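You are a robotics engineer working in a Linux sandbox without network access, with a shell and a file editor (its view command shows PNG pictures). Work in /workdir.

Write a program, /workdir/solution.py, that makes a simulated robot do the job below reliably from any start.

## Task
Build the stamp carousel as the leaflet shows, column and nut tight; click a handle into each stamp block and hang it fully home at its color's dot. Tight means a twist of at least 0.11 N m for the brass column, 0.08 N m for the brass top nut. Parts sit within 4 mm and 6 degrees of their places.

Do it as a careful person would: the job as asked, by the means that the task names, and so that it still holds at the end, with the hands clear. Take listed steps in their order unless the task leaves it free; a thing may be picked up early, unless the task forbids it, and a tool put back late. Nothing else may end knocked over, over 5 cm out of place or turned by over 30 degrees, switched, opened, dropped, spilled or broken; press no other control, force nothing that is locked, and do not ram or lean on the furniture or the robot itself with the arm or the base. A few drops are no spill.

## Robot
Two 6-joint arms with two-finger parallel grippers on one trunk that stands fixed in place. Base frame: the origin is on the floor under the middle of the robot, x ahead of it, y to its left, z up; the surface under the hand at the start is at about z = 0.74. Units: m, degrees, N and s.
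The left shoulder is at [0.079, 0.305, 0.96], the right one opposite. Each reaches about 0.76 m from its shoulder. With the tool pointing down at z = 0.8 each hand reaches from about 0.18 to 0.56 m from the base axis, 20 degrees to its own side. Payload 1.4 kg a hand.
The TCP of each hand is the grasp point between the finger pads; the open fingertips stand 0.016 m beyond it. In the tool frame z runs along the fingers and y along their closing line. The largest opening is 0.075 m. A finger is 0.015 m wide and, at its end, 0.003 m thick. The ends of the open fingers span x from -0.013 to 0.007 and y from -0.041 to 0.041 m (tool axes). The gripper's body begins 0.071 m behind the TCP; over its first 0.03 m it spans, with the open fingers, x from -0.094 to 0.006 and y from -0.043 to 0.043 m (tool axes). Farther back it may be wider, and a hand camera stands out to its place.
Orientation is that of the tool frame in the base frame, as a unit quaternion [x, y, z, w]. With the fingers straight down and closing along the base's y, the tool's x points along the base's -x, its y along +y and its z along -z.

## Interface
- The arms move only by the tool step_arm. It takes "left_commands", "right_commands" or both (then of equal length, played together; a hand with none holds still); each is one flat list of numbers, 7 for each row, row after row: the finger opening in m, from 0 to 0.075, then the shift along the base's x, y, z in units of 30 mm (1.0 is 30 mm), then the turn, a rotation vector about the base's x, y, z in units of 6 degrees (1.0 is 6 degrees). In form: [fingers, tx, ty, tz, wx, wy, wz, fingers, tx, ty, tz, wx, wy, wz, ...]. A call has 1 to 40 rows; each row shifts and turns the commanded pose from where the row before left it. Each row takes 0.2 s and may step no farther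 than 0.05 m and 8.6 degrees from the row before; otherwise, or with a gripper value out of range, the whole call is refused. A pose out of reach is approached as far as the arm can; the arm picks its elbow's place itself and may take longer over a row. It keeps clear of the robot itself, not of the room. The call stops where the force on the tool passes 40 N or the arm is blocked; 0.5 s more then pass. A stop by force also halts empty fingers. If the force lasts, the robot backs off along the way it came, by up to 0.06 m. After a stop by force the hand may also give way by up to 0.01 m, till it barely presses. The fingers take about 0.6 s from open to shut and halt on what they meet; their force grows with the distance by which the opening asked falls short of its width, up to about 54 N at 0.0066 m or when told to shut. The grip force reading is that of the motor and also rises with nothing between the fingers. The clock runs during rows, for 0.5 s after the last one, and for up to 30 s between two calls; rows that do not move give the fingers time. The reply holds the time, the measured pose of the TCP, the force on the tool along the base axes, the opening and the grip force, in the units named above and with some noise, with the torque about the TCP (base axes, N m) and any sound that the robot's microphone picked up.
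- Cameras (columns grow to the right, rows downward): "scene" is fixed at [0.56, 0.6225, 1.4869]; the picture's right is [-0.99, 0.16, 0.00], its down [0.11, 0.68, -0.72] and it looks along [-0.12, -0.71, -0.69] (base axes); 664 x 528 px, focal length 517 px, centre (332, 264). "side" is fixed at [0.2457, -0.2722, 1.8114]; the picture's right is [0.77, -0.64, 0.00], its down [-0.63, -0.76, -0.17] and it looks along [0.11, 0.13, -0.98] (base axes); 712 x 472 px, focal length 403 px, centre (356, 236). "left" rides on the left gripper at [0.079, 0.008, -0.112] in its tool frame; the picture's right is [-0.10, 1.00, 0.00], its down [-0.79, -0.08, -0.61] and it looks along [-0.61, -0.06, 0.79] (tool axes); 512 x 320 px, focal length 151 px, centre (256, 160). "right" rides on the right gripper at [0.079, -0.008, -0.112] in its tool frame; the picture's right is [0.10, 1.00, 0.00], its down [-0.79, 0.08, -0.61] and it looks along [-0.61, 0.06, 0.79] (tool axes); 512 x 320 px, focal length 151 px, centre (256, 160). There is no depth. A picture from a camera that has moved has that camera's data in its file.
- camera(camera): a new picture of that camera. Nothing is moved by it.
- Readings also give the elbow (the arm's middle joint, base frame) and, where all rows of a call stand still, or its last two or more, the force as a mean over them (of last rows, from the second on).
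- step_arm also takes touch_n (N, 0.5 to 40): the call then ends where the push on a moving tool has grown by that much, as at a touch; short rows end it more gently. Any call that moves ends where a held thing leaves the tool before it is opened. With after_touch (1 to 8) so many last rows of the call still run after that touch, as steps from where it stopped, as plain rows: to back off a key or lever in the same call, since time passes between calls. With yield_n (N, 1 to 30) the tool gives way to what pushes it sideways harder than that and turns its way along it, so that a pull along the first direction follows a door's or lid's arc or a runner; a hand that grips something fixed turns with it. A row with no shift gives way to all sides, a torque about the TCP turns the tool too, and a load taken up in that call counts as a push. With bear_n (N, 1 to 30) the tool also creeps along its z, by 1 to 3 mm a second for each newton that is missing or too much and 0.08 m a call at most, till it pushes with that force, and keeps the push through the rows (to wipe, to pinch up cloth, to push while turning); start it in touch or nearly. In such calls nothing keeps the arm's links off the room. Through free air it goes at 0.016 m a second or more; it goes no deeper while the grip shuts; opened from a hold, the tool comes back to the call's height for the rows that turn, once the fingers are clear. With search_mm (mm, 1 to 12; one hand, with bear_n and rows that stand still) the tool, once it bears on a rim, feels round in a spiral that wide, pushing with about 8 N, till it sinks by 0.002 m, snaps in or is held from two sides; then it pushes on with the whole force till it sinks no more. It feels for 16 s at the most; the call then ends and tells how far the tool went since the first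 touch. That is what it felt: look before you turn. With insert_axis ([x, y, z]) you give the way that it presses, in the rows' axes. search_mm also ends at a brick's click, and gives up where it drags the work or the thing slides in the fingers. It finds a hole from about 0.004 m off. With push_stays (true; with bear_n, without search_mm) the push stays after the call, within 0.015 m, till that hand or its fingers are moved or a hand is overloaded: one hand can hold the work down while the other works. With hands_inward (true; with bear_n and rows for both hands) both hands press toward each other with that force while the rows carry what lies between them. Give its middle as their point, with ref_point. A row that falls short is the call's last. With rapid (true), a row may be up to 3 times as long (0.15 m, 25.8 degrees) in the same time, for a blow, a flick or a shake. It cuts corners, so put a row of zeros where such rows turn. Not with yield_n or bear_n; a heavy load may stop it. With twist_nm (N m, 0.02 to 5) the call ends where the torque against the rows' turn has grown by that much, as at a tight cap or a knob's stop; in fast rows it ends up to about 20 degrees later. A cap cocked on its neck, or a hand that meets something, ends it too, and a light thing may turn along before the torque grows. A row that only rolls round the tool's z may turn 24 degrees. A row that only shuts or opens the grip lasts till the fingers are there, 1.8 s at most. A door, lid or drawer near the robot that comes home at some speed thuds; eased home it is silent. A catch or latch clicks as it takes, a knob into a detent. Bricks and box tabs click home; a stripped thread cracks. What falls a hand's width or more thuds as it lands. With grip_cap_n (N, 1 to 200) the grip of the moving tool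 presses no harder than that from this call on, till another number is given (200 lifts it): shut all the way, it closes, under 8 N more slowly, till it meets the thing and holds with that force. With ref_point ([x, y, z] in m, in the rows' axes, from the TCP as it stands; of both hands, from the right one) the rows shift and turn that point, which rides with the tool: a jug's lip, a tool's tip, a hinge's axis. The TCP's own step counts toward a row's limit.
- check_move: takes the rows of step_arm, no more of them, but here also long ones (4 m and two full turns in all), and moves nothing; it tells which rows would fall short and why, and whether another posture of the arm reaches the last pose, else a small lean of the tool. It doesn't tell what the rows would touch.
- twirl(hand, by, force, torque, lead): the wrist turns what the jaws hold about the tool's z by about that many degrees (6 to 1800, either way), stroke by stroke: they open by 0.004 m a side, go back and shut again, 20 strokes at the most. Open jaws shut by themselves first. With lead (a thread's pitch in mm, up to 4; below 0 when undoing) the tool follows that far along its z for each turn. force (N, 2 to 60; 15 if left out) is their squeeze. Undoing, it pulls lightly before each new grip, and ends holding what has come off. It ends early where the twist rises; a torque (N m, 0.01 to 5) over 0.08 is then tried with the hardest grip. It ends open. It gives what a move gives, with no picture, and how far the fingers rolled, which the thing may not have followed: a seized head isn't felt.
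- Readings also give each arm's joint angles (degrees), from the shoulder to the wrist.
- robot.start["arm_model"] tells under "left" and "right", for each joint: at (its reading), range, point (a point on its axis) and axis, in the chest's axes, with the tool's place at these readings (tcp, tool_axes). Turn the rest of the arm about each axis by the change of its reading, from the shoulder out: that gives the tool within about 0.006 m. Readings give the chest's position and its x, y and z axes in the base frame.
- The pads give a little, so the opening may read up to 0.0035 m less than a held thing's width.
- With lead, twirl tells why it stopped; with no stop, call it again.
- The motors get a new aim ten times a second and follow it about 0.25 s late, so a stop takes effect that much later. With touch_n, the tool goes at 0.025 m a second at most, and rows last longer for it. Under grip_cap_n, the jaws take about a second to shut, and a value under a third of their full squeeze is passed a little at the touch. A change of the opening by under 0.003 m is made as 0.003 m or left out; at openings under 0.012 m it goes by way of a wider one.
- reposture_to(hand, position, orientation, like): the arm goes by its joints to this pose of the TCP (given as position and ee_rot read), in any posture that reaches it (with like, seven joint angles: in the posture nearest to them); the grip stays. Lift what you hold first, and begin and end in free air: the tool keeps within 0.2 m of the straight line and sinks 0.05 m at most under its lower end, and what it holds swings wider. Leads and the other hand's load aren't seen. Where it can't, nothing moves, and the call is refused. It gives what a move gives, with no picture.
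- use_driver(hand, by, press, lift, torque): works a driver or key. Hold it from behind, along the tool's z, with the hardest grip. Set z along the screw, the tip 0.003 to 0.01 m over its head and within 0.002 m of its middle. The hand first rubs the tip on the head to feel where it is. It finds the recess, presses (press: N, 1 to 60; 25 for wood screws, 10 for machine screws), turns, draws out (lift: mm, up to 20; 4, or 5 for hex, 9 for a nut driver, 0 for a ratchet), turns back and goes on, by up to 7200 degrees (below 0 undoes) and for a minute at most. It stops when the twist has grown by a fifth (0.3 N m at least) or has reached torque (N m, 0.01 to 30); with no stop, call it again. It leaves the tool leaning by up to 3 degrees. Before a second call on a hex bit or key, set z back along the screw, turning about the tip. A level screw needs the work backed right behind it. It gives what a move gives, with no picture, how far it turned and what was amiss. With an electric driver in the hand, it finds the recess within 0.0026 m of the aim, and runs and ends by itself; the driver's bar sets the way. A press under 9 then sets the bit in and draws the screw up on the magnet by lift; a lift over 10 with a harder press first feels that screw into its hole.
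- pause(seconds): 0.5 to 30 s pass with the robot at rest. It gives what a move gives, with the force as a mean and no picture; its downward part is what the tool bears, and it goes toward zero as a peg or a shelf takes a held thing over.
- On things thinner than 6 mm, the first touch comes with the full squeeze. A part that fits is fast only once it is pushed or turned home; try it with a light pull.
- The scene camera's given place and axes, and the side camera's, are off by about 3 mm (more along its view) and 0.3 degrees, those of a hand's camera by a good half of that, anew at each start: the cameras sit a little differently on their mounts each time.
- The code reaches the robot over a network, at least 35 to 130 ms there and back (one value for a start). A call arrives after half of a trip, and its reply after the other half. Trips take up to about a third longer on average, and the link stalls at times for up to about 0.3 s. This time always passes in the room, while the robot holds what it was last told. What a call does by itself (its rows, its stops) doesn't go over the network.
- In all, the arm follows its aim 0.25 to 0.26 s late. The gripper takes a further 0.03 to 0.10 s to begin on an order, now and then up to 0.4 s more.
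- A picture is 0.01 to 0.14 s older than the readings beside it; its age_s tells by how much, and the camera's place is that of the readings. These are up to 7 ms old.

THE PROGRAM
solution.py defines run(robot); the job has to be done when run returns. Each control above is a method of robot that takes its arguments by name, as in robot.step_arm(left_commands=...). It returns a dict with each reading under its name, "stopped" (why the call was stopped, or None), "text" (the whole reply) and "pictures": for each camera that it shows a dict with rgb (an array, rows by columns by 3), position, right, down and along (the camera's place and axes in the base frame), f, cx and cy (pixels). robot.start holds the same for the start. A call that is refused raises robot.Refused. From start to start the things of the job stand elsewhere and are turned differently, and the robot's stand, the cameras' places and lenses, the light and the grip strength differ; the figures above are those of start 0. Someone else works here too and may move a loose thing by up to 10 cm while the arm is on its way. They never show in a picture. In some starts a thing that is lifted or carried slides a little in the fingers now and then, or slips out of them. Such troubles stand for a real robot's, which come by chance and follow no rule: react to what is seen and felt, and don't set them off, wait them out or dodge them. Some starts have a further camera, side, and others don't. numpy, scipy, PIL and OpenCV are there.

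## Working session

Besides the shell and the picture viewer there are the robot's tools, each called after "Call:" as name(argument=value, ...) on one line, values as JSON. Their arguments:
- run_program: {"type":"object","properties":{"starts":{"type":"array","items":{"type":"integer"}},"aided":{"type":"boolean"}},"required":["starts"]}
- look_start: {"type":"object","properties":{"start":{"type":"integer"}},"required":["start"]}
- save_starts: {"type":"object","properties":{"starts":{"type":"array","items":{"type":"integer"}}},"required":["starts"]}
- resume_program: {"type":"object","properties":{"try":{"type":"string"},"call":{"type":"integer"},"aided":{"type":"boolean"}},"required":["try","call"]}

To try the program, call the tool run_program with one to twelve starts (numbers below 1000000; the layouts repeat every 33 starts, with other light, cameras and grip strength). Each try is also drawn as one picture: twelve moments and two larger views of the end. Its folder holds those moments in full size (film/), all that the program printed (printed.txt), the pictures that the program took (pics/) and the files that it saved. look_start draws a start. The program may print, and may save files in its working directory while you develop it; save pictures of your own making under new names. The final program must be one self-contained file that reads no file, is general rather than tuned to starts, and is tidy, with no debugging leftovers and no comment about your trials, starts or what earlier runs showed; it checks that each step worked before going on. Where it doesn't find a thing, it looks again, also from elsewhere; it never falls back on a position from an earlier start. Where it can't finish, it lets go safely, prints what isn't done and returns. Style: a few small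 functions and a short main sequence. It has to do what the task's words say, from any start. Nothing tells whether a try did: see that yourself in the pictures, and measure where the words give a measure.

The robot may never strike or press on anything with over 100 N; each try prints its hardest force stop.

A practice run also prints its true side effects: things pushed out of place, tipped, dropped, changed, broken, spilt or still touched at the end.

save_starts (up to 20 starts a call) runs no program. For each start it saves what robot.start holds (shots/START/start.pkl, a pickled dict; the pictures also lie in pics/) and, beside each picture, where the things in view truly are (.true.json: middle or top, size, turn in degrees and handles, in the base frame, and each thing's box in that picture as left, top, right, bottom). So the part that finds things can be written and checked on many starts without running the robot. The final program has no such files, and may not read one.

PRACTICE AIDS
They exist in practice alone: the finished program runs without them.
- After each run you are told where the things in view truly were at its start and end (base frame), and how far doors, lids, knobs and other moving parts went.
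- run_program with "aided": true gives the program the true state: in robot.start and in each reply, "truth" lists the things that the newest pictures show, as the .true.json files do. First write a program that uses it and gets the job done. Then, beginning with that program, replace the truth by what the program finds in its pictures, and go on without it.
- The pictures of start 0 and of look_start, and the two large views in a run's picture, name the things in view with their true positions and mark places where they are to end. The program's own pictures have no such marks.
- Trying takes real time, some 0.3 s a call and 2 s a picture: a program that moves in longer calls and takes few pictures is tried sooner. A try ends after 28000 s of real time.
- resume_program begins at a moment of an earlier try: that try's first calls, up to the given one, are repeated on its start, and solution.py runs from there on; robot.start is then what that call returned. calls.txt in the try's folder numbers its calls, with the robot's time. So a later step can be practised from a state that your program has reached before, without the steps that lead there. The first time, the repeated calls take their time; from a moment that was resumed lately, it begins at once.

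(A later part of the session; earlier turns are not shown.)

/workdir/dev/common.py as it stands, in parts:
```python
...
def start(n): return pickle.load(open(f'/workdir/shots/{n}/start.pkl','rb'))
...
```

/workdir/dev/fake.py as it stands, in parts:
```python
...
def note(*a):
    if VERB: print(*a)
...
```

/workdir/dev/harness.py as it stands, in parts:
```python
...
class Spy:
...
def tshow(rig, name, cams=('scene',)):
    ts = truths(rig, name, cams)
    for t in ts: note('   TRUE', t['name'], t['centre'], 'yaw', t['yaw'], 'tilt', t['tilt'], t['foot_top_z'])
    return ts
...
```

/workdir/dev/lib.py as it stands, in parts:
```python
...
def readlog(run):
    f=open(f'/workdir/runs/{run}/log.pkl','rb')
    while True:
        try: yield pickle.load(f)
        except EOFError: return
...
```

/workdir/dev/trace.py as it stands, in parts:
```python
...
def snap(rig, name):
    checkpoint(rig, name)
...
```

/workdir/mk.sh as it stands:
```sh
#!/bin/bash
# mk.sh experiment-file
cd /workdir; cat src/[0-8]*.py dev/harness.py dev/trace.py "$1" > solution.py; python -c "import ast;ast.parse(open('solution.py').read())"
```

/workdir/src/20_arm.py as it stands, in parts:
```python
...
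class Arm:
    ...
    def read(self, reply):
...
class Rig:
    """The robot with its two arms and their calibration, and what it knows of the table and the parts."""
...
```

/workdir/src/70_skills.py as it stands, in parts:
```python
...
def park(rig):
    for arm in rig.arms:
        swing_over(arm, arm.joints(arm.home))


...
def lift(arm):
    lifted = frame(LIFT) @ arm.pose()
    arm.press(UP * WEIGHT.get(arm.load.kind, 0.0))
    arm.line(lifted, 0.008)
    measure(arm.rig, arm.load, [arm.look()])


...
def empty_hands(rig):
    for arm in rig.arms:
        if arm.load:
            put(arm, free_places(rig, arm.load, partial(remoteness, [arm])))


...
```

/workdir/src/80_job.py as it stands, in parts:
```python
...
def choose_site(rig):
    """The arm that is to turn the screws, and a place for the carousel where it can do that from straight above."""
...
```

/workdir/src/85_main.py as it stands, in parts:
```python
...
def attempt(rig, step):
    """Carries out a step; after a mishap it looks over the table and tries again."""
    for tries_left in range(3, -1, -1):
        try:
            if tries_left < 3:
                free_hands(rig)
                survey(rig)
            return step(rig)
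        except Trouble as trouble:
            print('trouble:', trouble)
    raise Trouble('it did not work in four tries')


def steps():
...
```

```bash
cd /workdir; kill -- -$(cat /tmp/bash_jobs.1000/287aae840cb3/pid) ; tail -n 3 tmp/f0.txt tmp/f1.txt | cut -c1-200
cat > dev/e14.py <<'E'
def experiment(robot):
    rig=Rig(Spy(robot)); whole=abs(robot.start['left_position'][0]-0.3081)<0.002
    for i,(name,step) in enumerate(steps()):
        if not whole and i and 'click' not in name: continue
        note('=====',name,'call',rig.robot.n,'t',rig.robot.last['time_s'])
        if not whole and i==5: rig.builder,rig.site=choose_site(rig)
        attempt(rig,step); snap(rig,str(i))
        if not whole and i:
            arm=[a for a in rig.arms if a.load][0]; lift(arm); tshow(rig,name.split()[-2]); empty_hands(rig)
    park(rig)
E
sed -i "s/            print('trouble:', trouble)/            print('trouble:', trouble); note('TROUBLE', trouble)/" src/85_main.py; ./mk.sh dev/e14.py
```

```text
==> tmp/f0.txt <==
12 l [0.41 0.14] t975 cpu72 blu:L1 foo:R6 col:RL2 whe:R3 nut:R5 nut:L3 han:RL2 oraS:L3 red:L8 han:R1 redS:L3 pur:L7 han:RL2 purS:L3 han:RL2 bluS:L3 gre:R3 han:RL3 greS:L3 han:RL5 yelS:L4
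14 r [ 0.41 -0.13] t933 cpu90 foo:R4 col:R19 col:LR8 whe:R6 whe:R2 nut:R4 han:RL3 oraS:L5 red:L4 han:R1 redS:R3 han:RL3 purS:L7 han:R1 bluS:R3 han:RL4 greS:R3 yel:R2 han:R3 han:RL2 yelS:R3
16 l [0.41 0.16] t29 cpu4 foo:L4 col:30 **screw the column on: no hand can take the column where it belongs**

==> tmp/f1.txt <==
21 r [ 0.41 -0.12] t28 cpu3 foo:R4 col:30 **screw the column on: no hand can take the column where it belongs**
23 l [0.41 0.14] t967 cpu63 gre:L1 foo:R4 col:RL5 whe:R3 nut:R3 nut:L3 han:RL3 oraS:L3 red:L5 han:R1 redS:L3 pur:L8 han:LR2 purS:L3 han:RL3 bluS:L4 han:RL3 greS:L3 han:RL4 yelS:L4
25 l [0.43 0.13] t926 cpu63 yel:L2 gre:L2 foo:L5 col:RL3 whe:R3 nut:L4 han:RL2 oraS:L3 han:RL4 redS:L4 han:RL3 purS:L4 han:RL3 bluS:L3 gre:L1 han:R1 greS:L3 yel:L2 han:R1 yelS:L3
```

Call:
run_program(starts=[0,10], aided=true)

```text
start 0: the program ran to its end; ended at 596 s after 375 calls; force stops 0; side effects: wj handle is still touched; picture: runs/027_start0/film.png
truly, at the start (base frame, m): carousel foot middle [0.411, -0.119, 0.755], turned 92.0 degrees; slotted wheel middle [0.576, -0.345, 0.751], turned -180.0 degrees; red stamp block middle [0.566, 0.105, 0.75], turned -48.0 degrees; orange stamp block middle [0.419, 0.223, 0.75], turned -15.0 degrees; yellow stamp block middle [0.485, 0.044, 0.75], turned -45.0 degrees; green stamp block middle [0.326, 0.028, 0.75], turned -67.0 degrees; blue stamp block middle [0.478, 0.119, 0.75], turned -121.0 degrees; purple stamp block middle [0.573, 0.261, 0.75], turned -67.0 degrees; brass column middle [0.581, -0.061, 0.754], turned -106.0 degrees; brass top nut middle [0.39, -0.495, 0.752], turned 110.0 degrees; stamp handle middle [0.279, -0.242, 0.752], turned 129.0 degrees; stamp handle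 middle [0.354, -0.36, 0.774], turned -90.0 degrees; stamp handle middle [0.265, -0.362, 0.752], turned -156.0 degrees; stamp handle middle [0.366, -0.22, 0.752], turned 129.0 degrees; stamp handle middle [0.41, -0.36, 0.774], turned -90.0 degrees; stamp handle middle [0.41, -0.415, 0.774], turned -90.0 degrees
truly, at the end (base frame, m): carousel foot middle [0.406, -0.105, 0.755], turned 105.0 degrees; slotted wheel middle [0.405, -0.105, 0.861], turned -156.0 degrees; red stamp block middle [0.566, 0.105, 0.75], turned -48.0 degrees; orange stamp block middle [0.437, -0.061, 0.814], turned -29.0 degrees; yellow stamp block middle [0.485, 0.044, 0.75], turned -45.0 degrees; green stamp block middle [0.326, 0.028, 0.75], turned -67.0 degrees; blue stamp block middle [0.478, 0.119, 0.75], turned -121.0 degrees; purple stamp block middle [0.573, 0.261, 0.75], turned -67.0 degrees; brass column middle [0.406, -0.105, 0.823], turned -74.0 degrees; brass top nut middle [0.406, -0.105, 0.89], turned -107.0 degrees; stamp handle middle [0.437, -0.06, 0.845], turned -150.0 degrees; stamp handle middle [0.354, -0.36, 0.774], turned -90.0 degrees; stamp handle middle [0.555, 0.108, 0.812], turned -58.0 degrees; stamp handle middle [0.366, -0.22, 0.752], turned 129.0 degrees; stamp handle middle [0.41, -0.36, 0.774], turned -90.0 degrees; stamp handle middle [0.41, -0.415, 0.774], turned -90.0 degrees
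trouble: the handle is not where it should be
trouble: the red block is not where it should be
trouble: the left hand cannot reach [0.558 0.103 0.872]
trouble: the left hand cannot reach [0.56  0.102 0.874]
Traceback (most recent call last):
  File "solution.py", line 1879, in run
    try: experiment(robot)
         ~~~~~~~~~~^^^^^^^
  File "solution.py", line 1887, in experiment
    attempt(rig,step); snap(rig,str(i))
    ~~~~~~~^^^^^^^^^^
  File "solution.py", line 1770, in attempt
    raise Trouble('it did not work in four tries')
<run_path>.Trouble: it did not work in four tries

start 10: the program ran to its end; ended at 628 s after 420 calls; force stops 0; side effects: wj handle is still touched; picture: runs/027_start10/film.png
truly, at the start (base frame, m): carousel foot middle [0.505, 0.276, 0.755], turned 171.0 degrees; slotted wheel middle [0.581, -0.11, 0.751], turned 125.0 degrees; red stamp block middle [0.463, 0.428, 0.75], turned 179.0 degrees; orange stamp block middle [0.286, 0.518, 0.75], turned -116.0 degrees; yellow stamp block middle [0.555, 0.395, 0.75], turned -135.0 degrees; green stamp block middle [0.346, 0.216, 0.75], turned -166.0 degrees; blue stamp block middle [0.318, 0.359, 0.75], turned -123.0 degrees; purple stamp block middle [0.43, 0.619, 0.75], turned 76.0 degrees; brass column middle [0.426, -0.047, 0.754], turned 43.0 degrees; brass top nut middle [0.36, -0.26, 0.752], turned 52.0 degrees; stamp handle middle [0.246, 0.08, 0.774], turned -84.0 degrees; stamp handle middle [0.251, 0.026, 0.774], turned -84.0 degrees; stamp handle middle [0.312, -0.127, 0.752], turned 27.0 degrees; stamp handle middle [0.393, 0.054, 0.752], turned 120.0 degrees; stamp handle middle [0.307, 0.031, 0.774], turned -84.0 degrees; stamp handle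 middle [0.41, -0.164, 0.752], turned -71.0 degrees
truly, at the end (base frame, m): carousel foot middle [0.505, 0.276, 0.755], turned 171.0 degrees; slotted wheel middle [0.581, -0.11, 0.751], turned 125.0 degrees; red stamp block middle [0.317, 0.537, 0.75], turned -158.0 degrees; orange stamp block middle [0.372, 0.417, 0.75], turned -144.0 degrees; yellow stamp block middle [0.555, 0.395, 0.75], turned -135.0 degrees; green stamp block middle [0.346, 0.216, 0.75], turned -166.0 degrees; blue stamp block middle [0.317, 0.358, 0.75], turned -124.0 degrees; purple stamp block middle [0.389, 0.503, 0.75], turned 72.0 degrees; brass column middle [0.426, -0.047, 0.754], turned 43.0 degrees; brass top nut middle [0.36, -0.26, 0.752], turned 52.0 degrees; stamp handle middle [0.389, 0.503, 0.782], turned -5.0 degrees; stamp handle middle [0.317, 0.537, 0.782], turned 11.0 degrees; stamp handle middle [0.213, 0.325, 0.928], turned -12.0 degrees; stamp handle middle [0.393, 0.054, 0.752], turned 120.0 degrees; stamp handle middle [0.372, 0.417, 0.782], turned -20.0 degrees; stamp handle middle [0.41, -0.164, 0.752], turned -71.0 degrees
trouble: the handle does not go in
trouble: the left hand has no room to work with the handle
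trouble: the left hand has no room to work with the handle
trouble: the left hand has no room to work with the handle
Traceback (most recent call last):
  File "solution.py", line 1879, in run
    try: experiment(robot)
         ~~~~~~~~~~^^^^^^^
  File "solution.py", line 1887, in experiment
    attempt(rig,step); snap(rig,str(i))
    ~~~~~~~^^^^^^^^^^
  File "solution.py", line 1770, in attempt
    raise Trouble('it did not work in four tries')
<run_path>.Trouble: it did not work in four tries
```

```bash
cd /workdir; cut -c1-200 runs/027_start0/notes.txt | sed -n '1,400p' | grep -v '^ *#.*meas.* block' | head -230
```

```text
===== look over the table call 0 t 0.0
#0 t=0 survey 
CHECKPOINT 0 call 23
===== stand the foot in a free place call 23 t 47.1
#23 t=47 move foot
  #23 t=47 route foot cost 3.7 R s26 tilt0 at[-4.0 14.0] o27 c3.7 (0.1s)
#23 t=47 pick R foot
  #25 meas foot sc 0.95 d[0.4 4.3 -0.1] r0.1 at [410.1 -121.8 740.8] true-[-0.8 -2.9 0.8] tilt 0.3/0 
  #27 meas foot sc 0.95 d[-0.1 -0.3 -0.1] r0.2 at [410.0 -122.1 740.8] true-[-0.9 -3.2 0.8] tilt 0.3/0 
  #35 meas foot sc 0.94 d[-0.5 2.2 -0.9] r0.4 in hand [-5.5 2.1 13.2] a[ 0.   -0.01 -1.  ] true-[-0.8 -4.8 1.6] tilt 0.4/1 
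#35 t=79 put R
  #37 meas foot sc 0.96 d[0.5 -0.0 -0.0] r0.3 in hand [-5.8 1.8 13.2] a[ 0.01 -0.   -1.  ] true-[-0.6 -3.8 0.9] tilt 0.7/1 
  #44 meas foot sc 0.97 d[-0.4 0.9 0.1] r0.2 at [404.6 -108.3 740.1] true-[-1.4 -3.3 0.1] tilt 0.0/0 
CHECKPOINT 1 call 44
===== screw the column on call 44 t 89.7
  #44 t=90 route column cost 6.4 L s37 tilt-105 at[-8.0 11.0] o38 c1.8 | R s99 tilt0 at[-4.0 5.0] o28 c1.0 (0.4s)
#44 t=90 pick L column
  #47 meas column sc 0.62 d[-0.2 -4.3 0.2] r0.1 at [596.6 -15.8 755.3] true-[-0.1 -11.1 -0.4] tilt 91.7/91 
  #50 meas column sc 0.60 d[0.2 -2.1 -0.1] r0.1 at [596.7 -17.9 755.3] true-[0.0 -13.2 -0.5] tilt 91.8/91 
  #63 meas column sc 0.51 d[-1.6 -1.0 -0.2] r0.3 in hand [-7.2 1.2 11.8] a[ 0.97 -0.    0.26] true-[12.2 -18.5 3.2] tilt 92.4/91 
#63 t=118 hand_over column
  #67 meas column sc 0.43 d[-0.5 -0.3 0.1] r0.7 in hand [-6.8 1.5 12.0] a[ 0.96 -0.01  0.27] true-[-2.3 -5.1 0.1] tilt 59.9/58 
  #70 meas column sc 0.49 d[-0.2 0.0 0.0] r0.4 in hand [-6.7 1.7 12.0] a[ 0.96 -0.01  0.28] true-[-2.4 -5.5 0.2] tilt 60.2/58 
#76 t=136 seat R foot
  #79 meas column sc 0.58 d[-0.3 1.4 0.5] r2.5 in hand [-3.4 1.3 3.7] a[-0.05 -0.   -1.  ] true-[-0.8 -5.3 2.4] tilt 1.7/1 
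  #79 meas foot sc 0.94 d[0.1 -1.3 -0.3] r0.1 at [404.7 -109.6 739.7] true-[-1.3 -4.6 -0.3] tilt 0.0/0 
  #82 meas column sc 0.49 d[0.5 -0.7 0.3] r0.5 in hand [-4.4 0.7 3.5] a[-0.06  0.   -1.  ] true-[-0.4 -5.2 2.6] tilt 0.8/0 
  #82 meas foot sc 0.94 d[0.0 -0.5 -0.2] r0.3 at [404.7 -110.1 739.6] true-[-1.3 -5.1 -0.4] tilt 0.0/0 
   peck [0.0 0.0 0.0] [1.3 -1.4 -2.8] [1.3 0.7 5.5]
   peck [0.4 0.4 -2.5] [0.8 -0.6 -3.3] [-1.5 -0.9  5.4]
   peck [0.8 1.2 -2.5] [0.6 -0.3 -3.1] [ 0.2 -1.   7. ]
   peck [0.8 1.2 -2.5] [2.4 1.1 1.1] [-1.   0.2  9.5]
   peck [0.8 -0.8 1.1] [-0.7 -1.7 1.4] [-0.5  0.   8.7]
   peck [0.8 -0.8 1.4] [1.1 -2.3 -2.9] [0.3 0.7 5. ]
  #136 meas foot sc 0.94 d[-0.8 -0.7 0.0] r0.3 at [403.9 -110.8 739.6] true-[-2.1 -5.8 -0.4] tilt 0.0/0 
#139 t=229 stroke 0 0 r [ 405.7 -112.9  856. ] lean 0 yaw 124 F [-0.1, 0.7, 2.0] Tz 0.02 w 0.0247 stopped in row 7 (right hand): the torque grew by  
#144 t=235 stroke 14 1 r [ 406.5 -113.1  854.7] lean 0 yaw 137 F [0.5, 0.1, 0.5] Tz -0.02 w 0.025 stopped in row 4 (right hand): the torque grew by  
CHECKPOINT 2 call 146
===== put the wheel on call 146 t 237.7
  #146 t=238 route wheel cost 1.9 R s15 tilt20 at[-4.0 8.0] o46 c1.3 (0.2s)
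#146 t=238 pick R wheel
  #148 meas wheel sc 0.80 d[-0.4 2.6 0.1] r0.2 at [576.4 -352.7 740.9] true-[0.5 -7.7 0.9] tilt 0.3/0 
  #150 meas wheel sc 0.74 d[-0.0 2.5 0.1] r0.2 at [576.4 -350.2 741.0] true-[0.5 -5.3 1.0] tilt 0.4/0 
  #159 meas wheel sc 0.71 d[-2.5 1.5 -0.1] r0.4 in hand [-4.0 1.2 10.6] a[-0.32 -0.   -0.95] true-[0.5 -4.9 1.3] tilt 2.1/1 
#159 t=256 seat R column
  #161 meas wheel sc 0.62 d[0.9 0.5 0.3] r0.6 in hand [-5.0 1.3 10.6] a[-0.32  0.   -0.95] true-[0.0 -4.3 0.9] tilt 0.2/0 
  #163 meas wheel sc 0.66 d[0.0 0.2 0.2] r0.3 in hand [-5.1 1.5 10.5] a[-0.31  0.01 -0.95] true-[0.1 -4.9 1.5] tilt 0.2/0 
   peck [0.0 0.0 0.0] [-0.9 0.4 -3.0] [0.1 0.4 6.2]
   peck [1.6 0.8 -2.5] [0.4 0.5 -13.5] [ 0.3 -0.2 -1.2]
  #178 meas wheel sc 0.79 d[2.9 1.4 3.2] r0.1 at [406.8 -109.3 847.3] true-[1.8 -4.3 -2.7] tilt 0.0/0 
CHECKPOINT 3 call 178
===== screw the nut on call 178 t 277.1
  #178 t=277 route nut cost 3.7 R s9 tilt0 at[-4.0 11.0] o46 c2.4 (0.3s)
#178 t=277 pick R nut
  #180 meas nut sc 0.49 d[-0.6 2.9 -0.1] r0.0 at [391.9 -504.7 739.8] true-[1.9 -9.7 -0.2] tilt 0.0/0 
  #184 meas nut sc 0.53 d[0.5 1.0 -0.2] r0.1 at [392.4 -503.7 739.6] true-[2.4 -8.6 -0.4] tilt 0.1/0 
  #190 meas nut sc 0.44 d[0.8 0.8 -0.5] r0.6 in hand [-4.7 1.1 10.7] a[ 0.01 -0.   -1.  ] true-[2.2 -8.0 0.0] tilt 0.3/1 
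#190 t=293 seat R wheel
  #192 meas wheel sc 0.75 d[-3.5 -1.1 1.6] r0.2 at [403.3 -110.4 848.9] true-[-1.7 -5.4 -1.1] tilt 0.0/0 
  #195 meas wheel sc 0.75 d[0.1 -0.6 1.1] r0.2 at [403.4 -111.0 850.0] true-[-1.6 -6.0 -0.0] tilt 0.0/0 
   peck [0.0 0.0 0.0] [-1.3 -0.8 -2.8] [ 0.2 -0.4  3.9]
   peck [-0.4 1.2 -2.5] [-0.4 0.5 -2.7] [-0.2 -0.6  6.3]
   peck [-1.6 1.6 -2.5] [-1.7 1.8 -5.7] [ 0.8 -0.3  4.7]
  #223 meas wheel sc 0.73 d[0.1 -0.4 0.1] r0.3 at [403.5 -111.4 850.1] true-[-1.5 -6.4 0.1] tilt 0.0/0 
#227 t=367 stroke 0 0 r [ 402.3 -112.9  899.3] lean 2 yaw 1 F [-1.7, -0.2, 0.9] Tz -0.02 w 0.0247 stopped in row 30 (right hand): the torque grew by 
#232 t=381 stroke 137 1 r [ 406.3 -114.3  899.3] lean 0 yaw 109 F [0.3, 0.0, -0.1] Tz -0.01 w 0.025 stopped in row 22 (right hand): the torque grew by 
CHECKPOINT 4 call 234
===== click a handle into the orange block call 234 t 384.2
  #234 t=384 route handle cost 30.0  (0.8s)
  #234 t=384 route handle cost 30.0  (0.4s)
  #234 t=384 route handle cost 30.0  (0.4s)
  #234 t=384 route handle cost 2.7 R s11 tilt-90 at[-4.0 8.0] o32 c1.0 | L s47 tilt0 at[-4.0 5.0] o41 c1.1 (0.1s)
  #234 t=384 route handle cost 2.5 R s11 tilt90 at[-4.0 8.0] o32 c1.0 | L s47 tilt0 at[-4.0 5.0] o41 c1.1 (0.1s)
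  #234 t=384 route handle cost 3.3 R s11 tilt75 at[-4.0 11.0] o32 c1.1 | L s47 tilt0 at[-4.0 5.0] o41 c1.1 (0.5s)
  #234 t=384 route handle cost 2.5 R s11 tilt90 at[-4.0 8.0] o32 c1.0 | L s47 tilt0 at[-4.0 5.0] o41 c1.1 (0.1s)
#234 t=384 pick R handle
  #236 meas handle sc 0.70 d[-0.1 -0.7 -0.1] r2.2 at [258.5 -226.5 753.6] true-[-2.1 -7.5 1.4] tilt 90.3/90 
  #238 meas handle sc 0.56 d[-0.5 0.9 -0.2] r1.5 at [257.6 -225.9 754.6] true-[-2.7 -6.8 1.7] tilt 91.7/90 
  #244 meas handle sc 0.16 d[0.7 -0.4 0.9] r0.7 in hand [-4.6 0.3 6.0] a[-1.   -0.   -0.01] true-[-3.0 -7.8 2.6] tilt 90.8/90 
#244 t=403 hand_over handle
  #248 meas handle sc 0.28 d[0.7 3.1 -1.5] r3.5 in hand [-5.0 1.7 6.8] a[-1.    0.    0.05] true-[-2.6 -4.6 4.3] tilt 39.5/35 
  #251 meas handle sc 0.31 d[-0.2 -0.1 -0.6] r0.5 in hand [-4.4 1.7 6.7] a[-1.    0.01  0.06] true-[-2.9 -4.9 3.9] tilt 39.9/35 
#257 t=427 seat L orange block
  #260 meas handle sc 0.68 d[1.6 1.2 -0.4] r4.7 in hand [-6.6 1.5 3.8] a[ 0.09 -0.   -1.  ] true-[-1.5 -3.8 0.7] tilt 4.1/2 
  #263 meas handle sc 0.65 d[-0.8 0.5 -0.3] r1.3 in hand [-5.7 1.8 4.2] a[ 0.12 -0.01 -0.99] true-[-0.2 -4.6 0.2] tilt 1.4/3 
   peck [0.0 0.0 0.0] [0.3 -1.1 -0.2] [ 1.1 -0.5  8.1]
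   peck [0.0 0.8 -0.2] [-0.2 0.6 -6.9] [-0.5 -0.4  4.5]
#276 t=450 pressed l [412.9 218.2 799.5] lean 7 yaw -12 F [2.1, -0.9, 19.0] Tz 0.01 w 0.0233  heard: snap
CHECKPOINT 5 call 277
===== hang the orange stamp call 277 t 452.2
  #280 t=456 route orange stamp cost 4.2 L s59 tilt20 at[-1.0 11.0] o45 c2.5 (1.9s)
#280 t=456 pick L orange stamp
  #283 meas orange stamp sc 0.66 d[-2.3 0.8 -0.6] r0.5 at [415.4 220.9 740.9] true-[-1.5 -4.2 1.4] tilt 0.3/0 
  #286 meas orange stamp sc 0.66 d[0.4 0.3 -0.5] r0.1 at [415.8 221.2 740.4] true-[-1.2 -3.8 0.9] tilt 0.3/0 
  #292 meas orange stamp sc 0.66 d[-0.0 0.7 -0.8] r1.4 in hand [-2.9 0.8 10.7] a[-0.37  0.   -0.93] true-[-1.7 -4.5 0.3] tilt 2.0/0 
  #296 meas orange stamp sc 0.49 d[0.9 0.3 -1.5] r0.3 in hand [-3.2 1.3 12.5] a[-0.37 -0.   -0.93] true-[-0.8 -5.5 0.7] tilt 0.1/2 
  #296 meas wheel sc 0.76 d[-0.1 -0.9 1.6] r0.2 at [403.4 -112.3 851.7] true-[-1.6 -7.3 1.7] tilt 0.0/0 
  #300 meas orange stamp sc 0.37 d[-0.3 -0.3 -0.3] r0.5 in hand [-3.3 1.0 12.9] a[-0.38  0.   -0.93] true-[-1.1 -5.3 0.7] tilt 0.9/1 
  #300 meas wheel sc 0.74 d[0.5 0.6 0.5] r0.2 at [403.9 -111.7 852.2] true-[-1.1 -6.7 2.2] tilt 0.0/0 
#302 t=485 in l [425.5 -63.4 885.3] lean 23 yaw -21 F [-1.0, 1.4, -0.8] Tz 0.0 w 0.0233  heard: snap
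0.05540433925684564
#303 t=486 pushed l [425.3 -66.  885.4] lean 23 yaw -21 F [1.6, 3.0, 0.2] Tz 0.03 w 0.0233  heard: snap
0.05311773320061562
#304 t=488 down l [428.9 -69.  880.8] lean 24 yaw -21 F [2.3, 2.8, 0.3] Tz 0.02 w 0.0233  heard: snap
0.05297098073268876
  #309 meas wheel sc 0.59 d[0.3 -0.2 -0.5] r6.9 at [404.2 -111.9 851.8] true-[-0.8 -6.9 1.8] tilt 0.0/0 
  #309 meas orange stamp sc 0.31 d[-1.4 2.1 -0.5] r0.2 at [436.4 -65.1 804.8] true-[-0.6 -4.1 1.3] tilt 0.0/0 
off [-1.4215  2.0924 -0.5115]
CHECKPOINT 6 call 309
===== click a handle into the red block call 309 t 491.6
  #309 t=492 route handle cost 30.0  (0.3s)
  #309 t=492 route handle cost 30.0  (0.4s)
  #309 t=492 route handle cost 30.0  (0.4s)
  #309 t=492 route handle cost 3.4 R s11 tilt-90 at[-4.0 8.0] o32 c1.0 | L s47 tilt10 at[-8.0 5.0] o41 c1.2 (0.1s)
  #309 t=492 route handle cost 4.0 R s11 tilt75 at[-4.0 11.0] o32 c1.1 | L s47 tilt10 at[-8.0 5.0] o41 c1.2 (0.5s)
  #309 t=492 route handle cost 3.4 R s11 tilt-90 at[-4.0 8.0] o32 c1.0 | L s47 tilt10 at[-8.0 5.0] o41 c1.2 (0.1s)
#309 t=492 pick R handle
  #313 meas handle sc 0.00 d[0.0 0.0 0.0] r0.0 at [253.0 -395.6 752.8] true-[-2.3 -5.7 1.0] tilt 89.5/90 FAILED
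TROUBLE the handle is not where it should be
#321 t=509 survey 
  #345 meas handle sc 0.81 d[-0.5 -5.1 0.2] r1.9 at [407.1 -428.5 746.5] true-[-2.0 -13.8 2.0] tilt 1.9/0 
  #345 meas handle sc 0.64 d[-0.4 -5.5 0.2] r3.5 at [352.4 -376.0 746.6] true-[-1.9 -13.8 2.0] tilt 4.3/0 
  #345 meas handle sc 0.69 d[0.2 -4.4 0.2] r2.4 at [408.3 -374.3 746.9] true-[-0.9 -13.8 2.4] tilt 1.9/0 
  #345 meas handle sc 0.78 d[-0.5 -5.4 0.2] r2.5 at [252.8 -401.0 750.9] true-[-2.7 -11.2 0.5] tilt 87.0/90 
  #345 meas handle sc 0.82 d[1.1 0.7 0.0] r1.7 at [346.8 -204.0 753.2] true-[-0.6 -6.9 1.2] tilt 90.0/90 
  #345 t=546 route handle cost 30.0  (0.3s)
  #345 t=546 route handle cost 30.0  (0.4s)
  #345 t=546 route handle cost 30.0  (0.4s)
  #345 t=546 route handle cost 3.6 R s11 tilt-90 at[-4.0 11.0] o32 c1.1 | L s47 tilt10 at[-8.0 5.0] o41 c1.2 (0.1s)
  #345 t=546 route handle cost 4.7 R s11 tilt90 at[-4.0 11.0] o32 c1.1 | L s47 tilt10 at[-8.0 5.0] o41 c1.2 (0.6s)
  #345 t=546 route handle cost 3.6 R s11 tilt-90 at[-4.0 11.0] o32 c1.1 | L s47 tilt10 at[-8.0 5.0] o41 c1.2 (0.1s)
#345 t=546 pick R handle
  #347 meas handle sc 0.76 d[1.2 2.6 -0.1] r1.9 at [253.3 -398.3 752.3] true-[-1.7 -8.5 0.9] tilt 88.7/90 
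  #349 meas handle sc 0.82 d[-0.3 1.1 0.0] r0.8 at [253.1 -397.3 752.7] true-[-2.0 -7.5 1.1] tilt 89.2/90 
  #355 meas handle sc 0.87 d[-0.1 1.2 0.5] r1.0 in hand [-2.9 -0.2 10.7] a[ 1.   -0.01 -0.03] true-[-2.7 -7.4 0.9] tilt 88.4/90 
#355 t=563 hand_over handle
  #359 meas handle sc 0.89 d[-0.5 -0.3 1.0] r1.0 in hand [-2.3 -0.0 10.3] a[ 1.   -0.02 -0.04] true-[-1.9 -5.6 3.9] tilt 40.1/43 
  #362 meas handle sc 0.85 d[0.2 0.1 -0.3] r0.8 in hand [-2.4 0.3 10.2] a[ 1.   -0.02 -0.03] true-[-1.7 -5.5 4.1] tilt 40.8/43 
#370 t=585 seat L red block
  #373 meas handle sc 0.60 d[-0.1 1.4 -0.9] r1.0 in hand [-7.3 1.2 4.1] a[-0.15 -0.   -0.99] true-[29.3 -14.8 23.1] tilt 1.6/3 
TROUBLE the red block is not where it should be
TROUBLE the left hand cannot reach [0.558 0.103 0.872]
TROUBLE the left hand cannot reach [0.56  0.102 0.874]
Traceback (most recent call last):
  File "solution.py", line 1879, in run
    try: experiment(robot)
         ~~~~~~~~~~^^^^^^^
  File "solution.py", line 1887, in experiment
    attempt(rig,step); snap(rig,str(i))
    ~~~~~~~^^^^^^^^^^
  File "solution.py", line 1770, in attempt
    raise Trouble('it did not work in four tries')
<run_path>.Trouble: it did not work in four tries
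```

View /workdir/runs/027_start0/film.png

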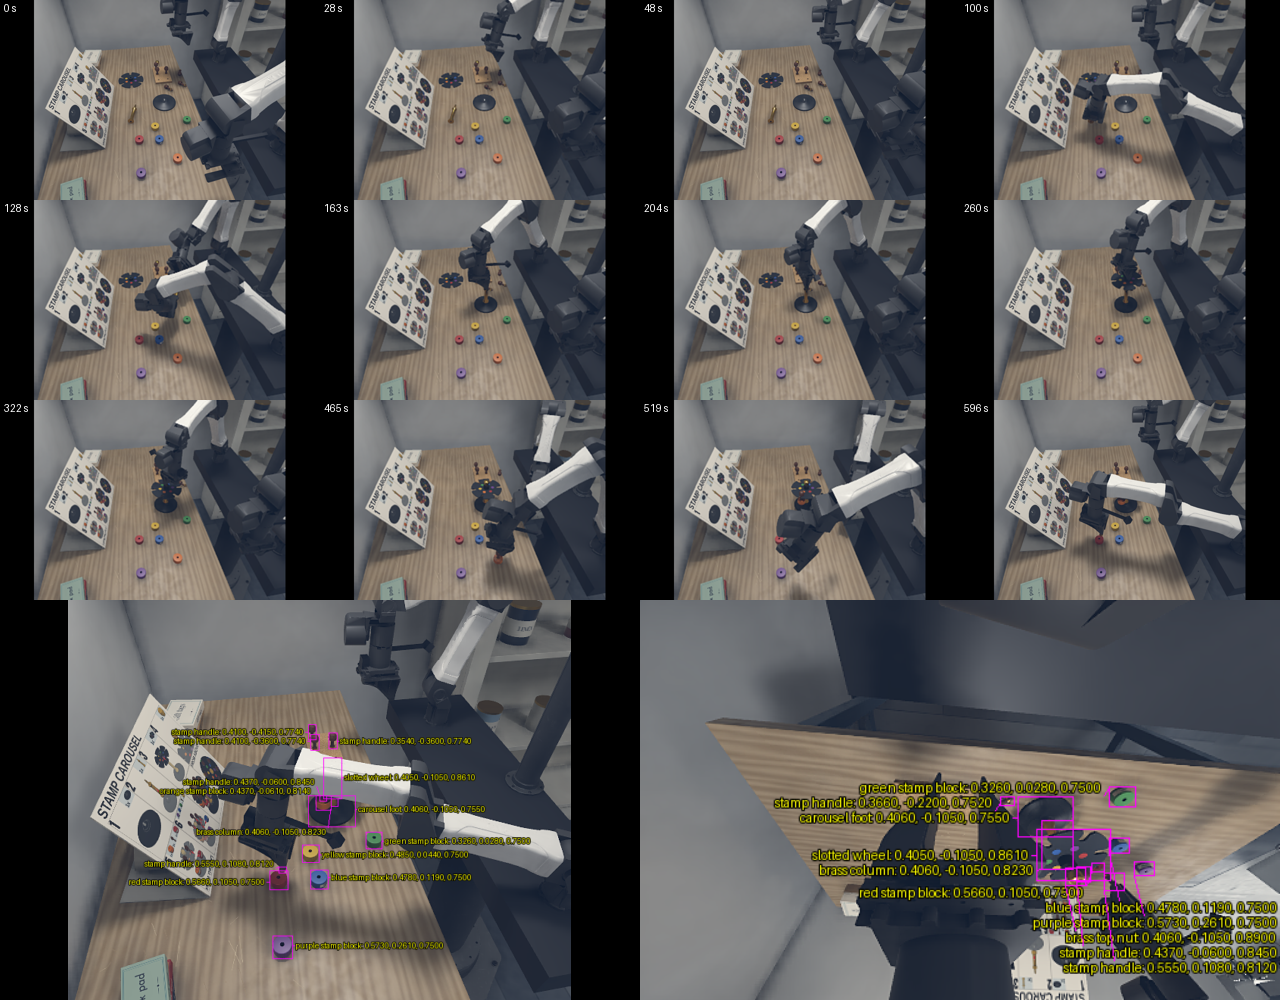

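```bash
cd /workdir; cat dev/calls.py; python dev/calls.py 027_start0 120 147 | cut -c1-220; python - <<'E'
exec(open("/workdir/dev/lib.py").read())
for i,(n,k,r) in enumerate(readlog('027_start0')):
    if i in (131,132,133,139,144,227,232) and 'text' in r: print(i,n,{a:b for a,b in k.items() if 'commands' not in a},[l for l in r['text'].split('\n') if 'stop' in l or 'heard' in l or 'note' in l])
E
```

```text
from lib import *
run,a,b=sys.argv[1],int(sys.argv[2]),int(sys.argv[3]); ims=[]
for i,(nm,k,r) in enumerate(readlog(run)):
    j=i+int(os.environ.get('OFF',0))
    if j>b: break
    if j<a: continue
    if nm=='camera':
        print(j,'camera',k['camera']); ims.append(label(gam(r['pictures'][k['camera']]['rgb']),str(j)))
    elif nm!='start':
        h='left' if 'left_commands' in k or k.get('hand')=='left' else 'right'; c=np.reshape(k.get(h+'_commands',[0]*7),(-1,7))
        print(j,nm[:4],h[0],'n%d'%len(c),'o%.0f'%(c[-1,0]*1e3),'d',np.round(c[:,1:4].sum(0)*30,1),'->',np.round(np.array(r[h+'_position'])*1e3,1),'w%.1f'%(r[h+'_grip_width']*1e3),'F',r[h+'_ft_force'],'Tz',r[h+'_ft_torque'][2],'t%.0f'%r['time_s'],(r['stopped'] or '')[:60],*[l for l in r['text'].split('\n') if l.startswith('heard')])
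if ims: save(tile(ims[-6:],3),'calls.png')
120 step r n3 o0 d [ -1.5  -0.3 -11.1] -> [ 401.4 -104.   872.9] w8.2 F [0.1, 0.2, 4.7] Tz -0.06 t191 
121 step r n3 o0 d [ -1.9  -3.1 -11.1] -> [ 401.1 -104.2  872.2] w8.2 F [-0.5, 0.0, 8.7] Tz -0.03 t192 
122 step r n2 o0 d [ 1.8  3.  17.7] -> [ 401.3 -104.2  873.1] w8.2 F [-1.1, 0.3, -0.1] Tz -0.04 t193 
123 step r n2 o0 d [0.7 0.3 7.3] -> [ 401.4 -104.2  873.4] w8.2 F [-0.3, 0.0, -2.4] Tz 0.03 t194 
124 step r n2 o0 d [-0.   0.6 -2.9] -> [ 403.7 -103.5  872.8] w8.2 F [-2.3, -1.1, -1.9] Tz 0.06 t195 
125 step r n2 o0 d [-0.9  0.4  6.9] -> [ 405.1 -103.   874.6] w8.2 F [0.3, 0.2, -1.6] Tz -0.01 t196 
126 step r n2 o0 d [-2.8 -0.4  0.3] -> [ 403.6 -103.8  874.9] w8.2 F [0.0, 0.0, -2.4] Tz -0.02 t197 
127 step r n2 o0 d [-1.   0.3  0.2] -> [ 402.2 -103.1  874.8] w8.2 F [-0.5, -0.5, -2.1] Tz -0.03 t198 
128 step r n4 o0 d [ -1.4  -2.7 -14.6] -> [ 403.  -104.8  868.5] w8.2 F [0.0, 0.5, -0.9] Tz 0.01 t199 
129 step r n3 o0 d [ -1.9  -3.1 -11.1] -> [ 403.  -104.4  867.9] w8.2 F [0.3, 0.7, 5.0] Tz 0.05 t201 
130 step r n16 o0 d [-0.3  3.2  4.5] -> [ 406.  -102.7  868.4] w8.2 F [1.7, 1.3, 3.0] Tz 0.04 t204 
131 step r n2 o0 d [3.1 3.1 6.5] -> [ 406.  -102.8  868.6] w8.2 F [0.3, 0.7, 0.5] Tz 0.02 t205 
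132 step r n1 o28 d [0. 0. 0.] -> [ 405.5 -102.8  868.7] w28.1 F [0.6, 0.3, -0.4] Tz 0.03 t206 
133 step r n7 o28 d [ 2.5  3.7 53.7] -> [ 404.6 -101.   914.4] w28.1 F [0.1, 0.2, -0.4] Tz 0.01 t208 
134 step r n40 o50 d [-122.1  -94.1  127.7] -> [ 284.6 -192.9 1048.3] w50.2 F [1.7, 0.9, 1.9] Tz 0.02 t218 
135 step r n24 o50 d [ 119.5   84.5 -170.8] -> [ 402.3 -107.8  881.8] w50.2 F [-1.2, -0.8, 0.7] Tz -0.04 t223 
136 camera right
137 step r n5 o50 d [  1.   -2.9 -31.6] -> [ 404.9 -109.1  852.4] w50.2 F [-0.3, -0.1, -0.3] Tz 0.02 t225 
138 step r n1 o0 d [0. 0. 0.] -> [ 404.3 -109.3  851.7] w24.7 F [-0.8, 0.1, 1.5] Tz 0.01 t226 
139 step r n40 o0 d [ 2.9  9.9 11.6] -> [ 403.7 -108.7  852.1] w24.7 F [-0.1, 0.7, 2.0] Tz 0.02 t229 stopped in row 7 (right hand): the torque grew by the amount
140 step r n1 o50 d [0. 0. 0.] -> [ 403.6 -108.5  852.1] w49.7 F [0.2, -0.1, 0.0] Tz -0.03 t230 
141 step r n4 o50 d [ 2.8 -3.   2. ] -> [ 405.1 -110.4  850.2] w49.7 F [1.0, 1.2, 0.4] Tz -0.02 t231 
142 step r n2 o50 d [1.6 3.5 3.7] -> [ 405.1 -110.3  851.3] w49.7 F [-0.2, 1.3, -0.6] Tz 0.02 t232 
143 step r n1 o0 d [0. 0. 0.] -> [ 404.9 -109.7  851.1] w25.0 F [-1.5, -0.7, -0.6] Tz -0.02 t234 
144 step r n22 o0 d [-2.7 -3.1 -5.8] -> [ 404.8 -109.2  850.8] w25.0 F [0.5, 0.1, 0.5] Tz -0.02 t235 stopped in row 4 (right hand): the torque grew by the amount
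145 step r n1 o50 d [0. 0. 0.] -> [ 404.9 -109.4  850.8] w49.9 F [1.6, 0.7, 0.2] Tz -0.02 t236 
146 step r n6 o50 d [ 1.8  0.4 55.8] -> [ 404.4 -110.8  899.6] w49.9 F [1.6, 1.2, -1.2] Tz 0.04 t238 
147 step r n28 o46 d [ 152.6 -241.3 -101.3] -> [ 558.5 -348.5  808.4] w45.8 F [-3.7, 0.3, 0.1] Tz 0.06 t244 
131 step_arm {} []
132 step_arm {'grip_cap_n': 200} []
133 step_arm {} []
139 step_arm {'twist_nm': 0.15} ['stopped in row 7 (right hand): the torque grew by the amount asked; the commanded pose is now the measured one']
144 step_arm {'twist_nm': 0.15} ['stopped in row 4 (right hand): the torque grew by the amount asked; the commanded pose is now the measured one']
227 step_arm {'twist_nm': 0.13} ['stopped in row 30 (right hand): the torque grew by the amount asked; the commanded pose is now the measured one']
232 step_arm {'twist_nm': 0.13} ['stopped in row 22 (right hand): the torque grew by the amount asked; the commanded pose is now the measured one']
```

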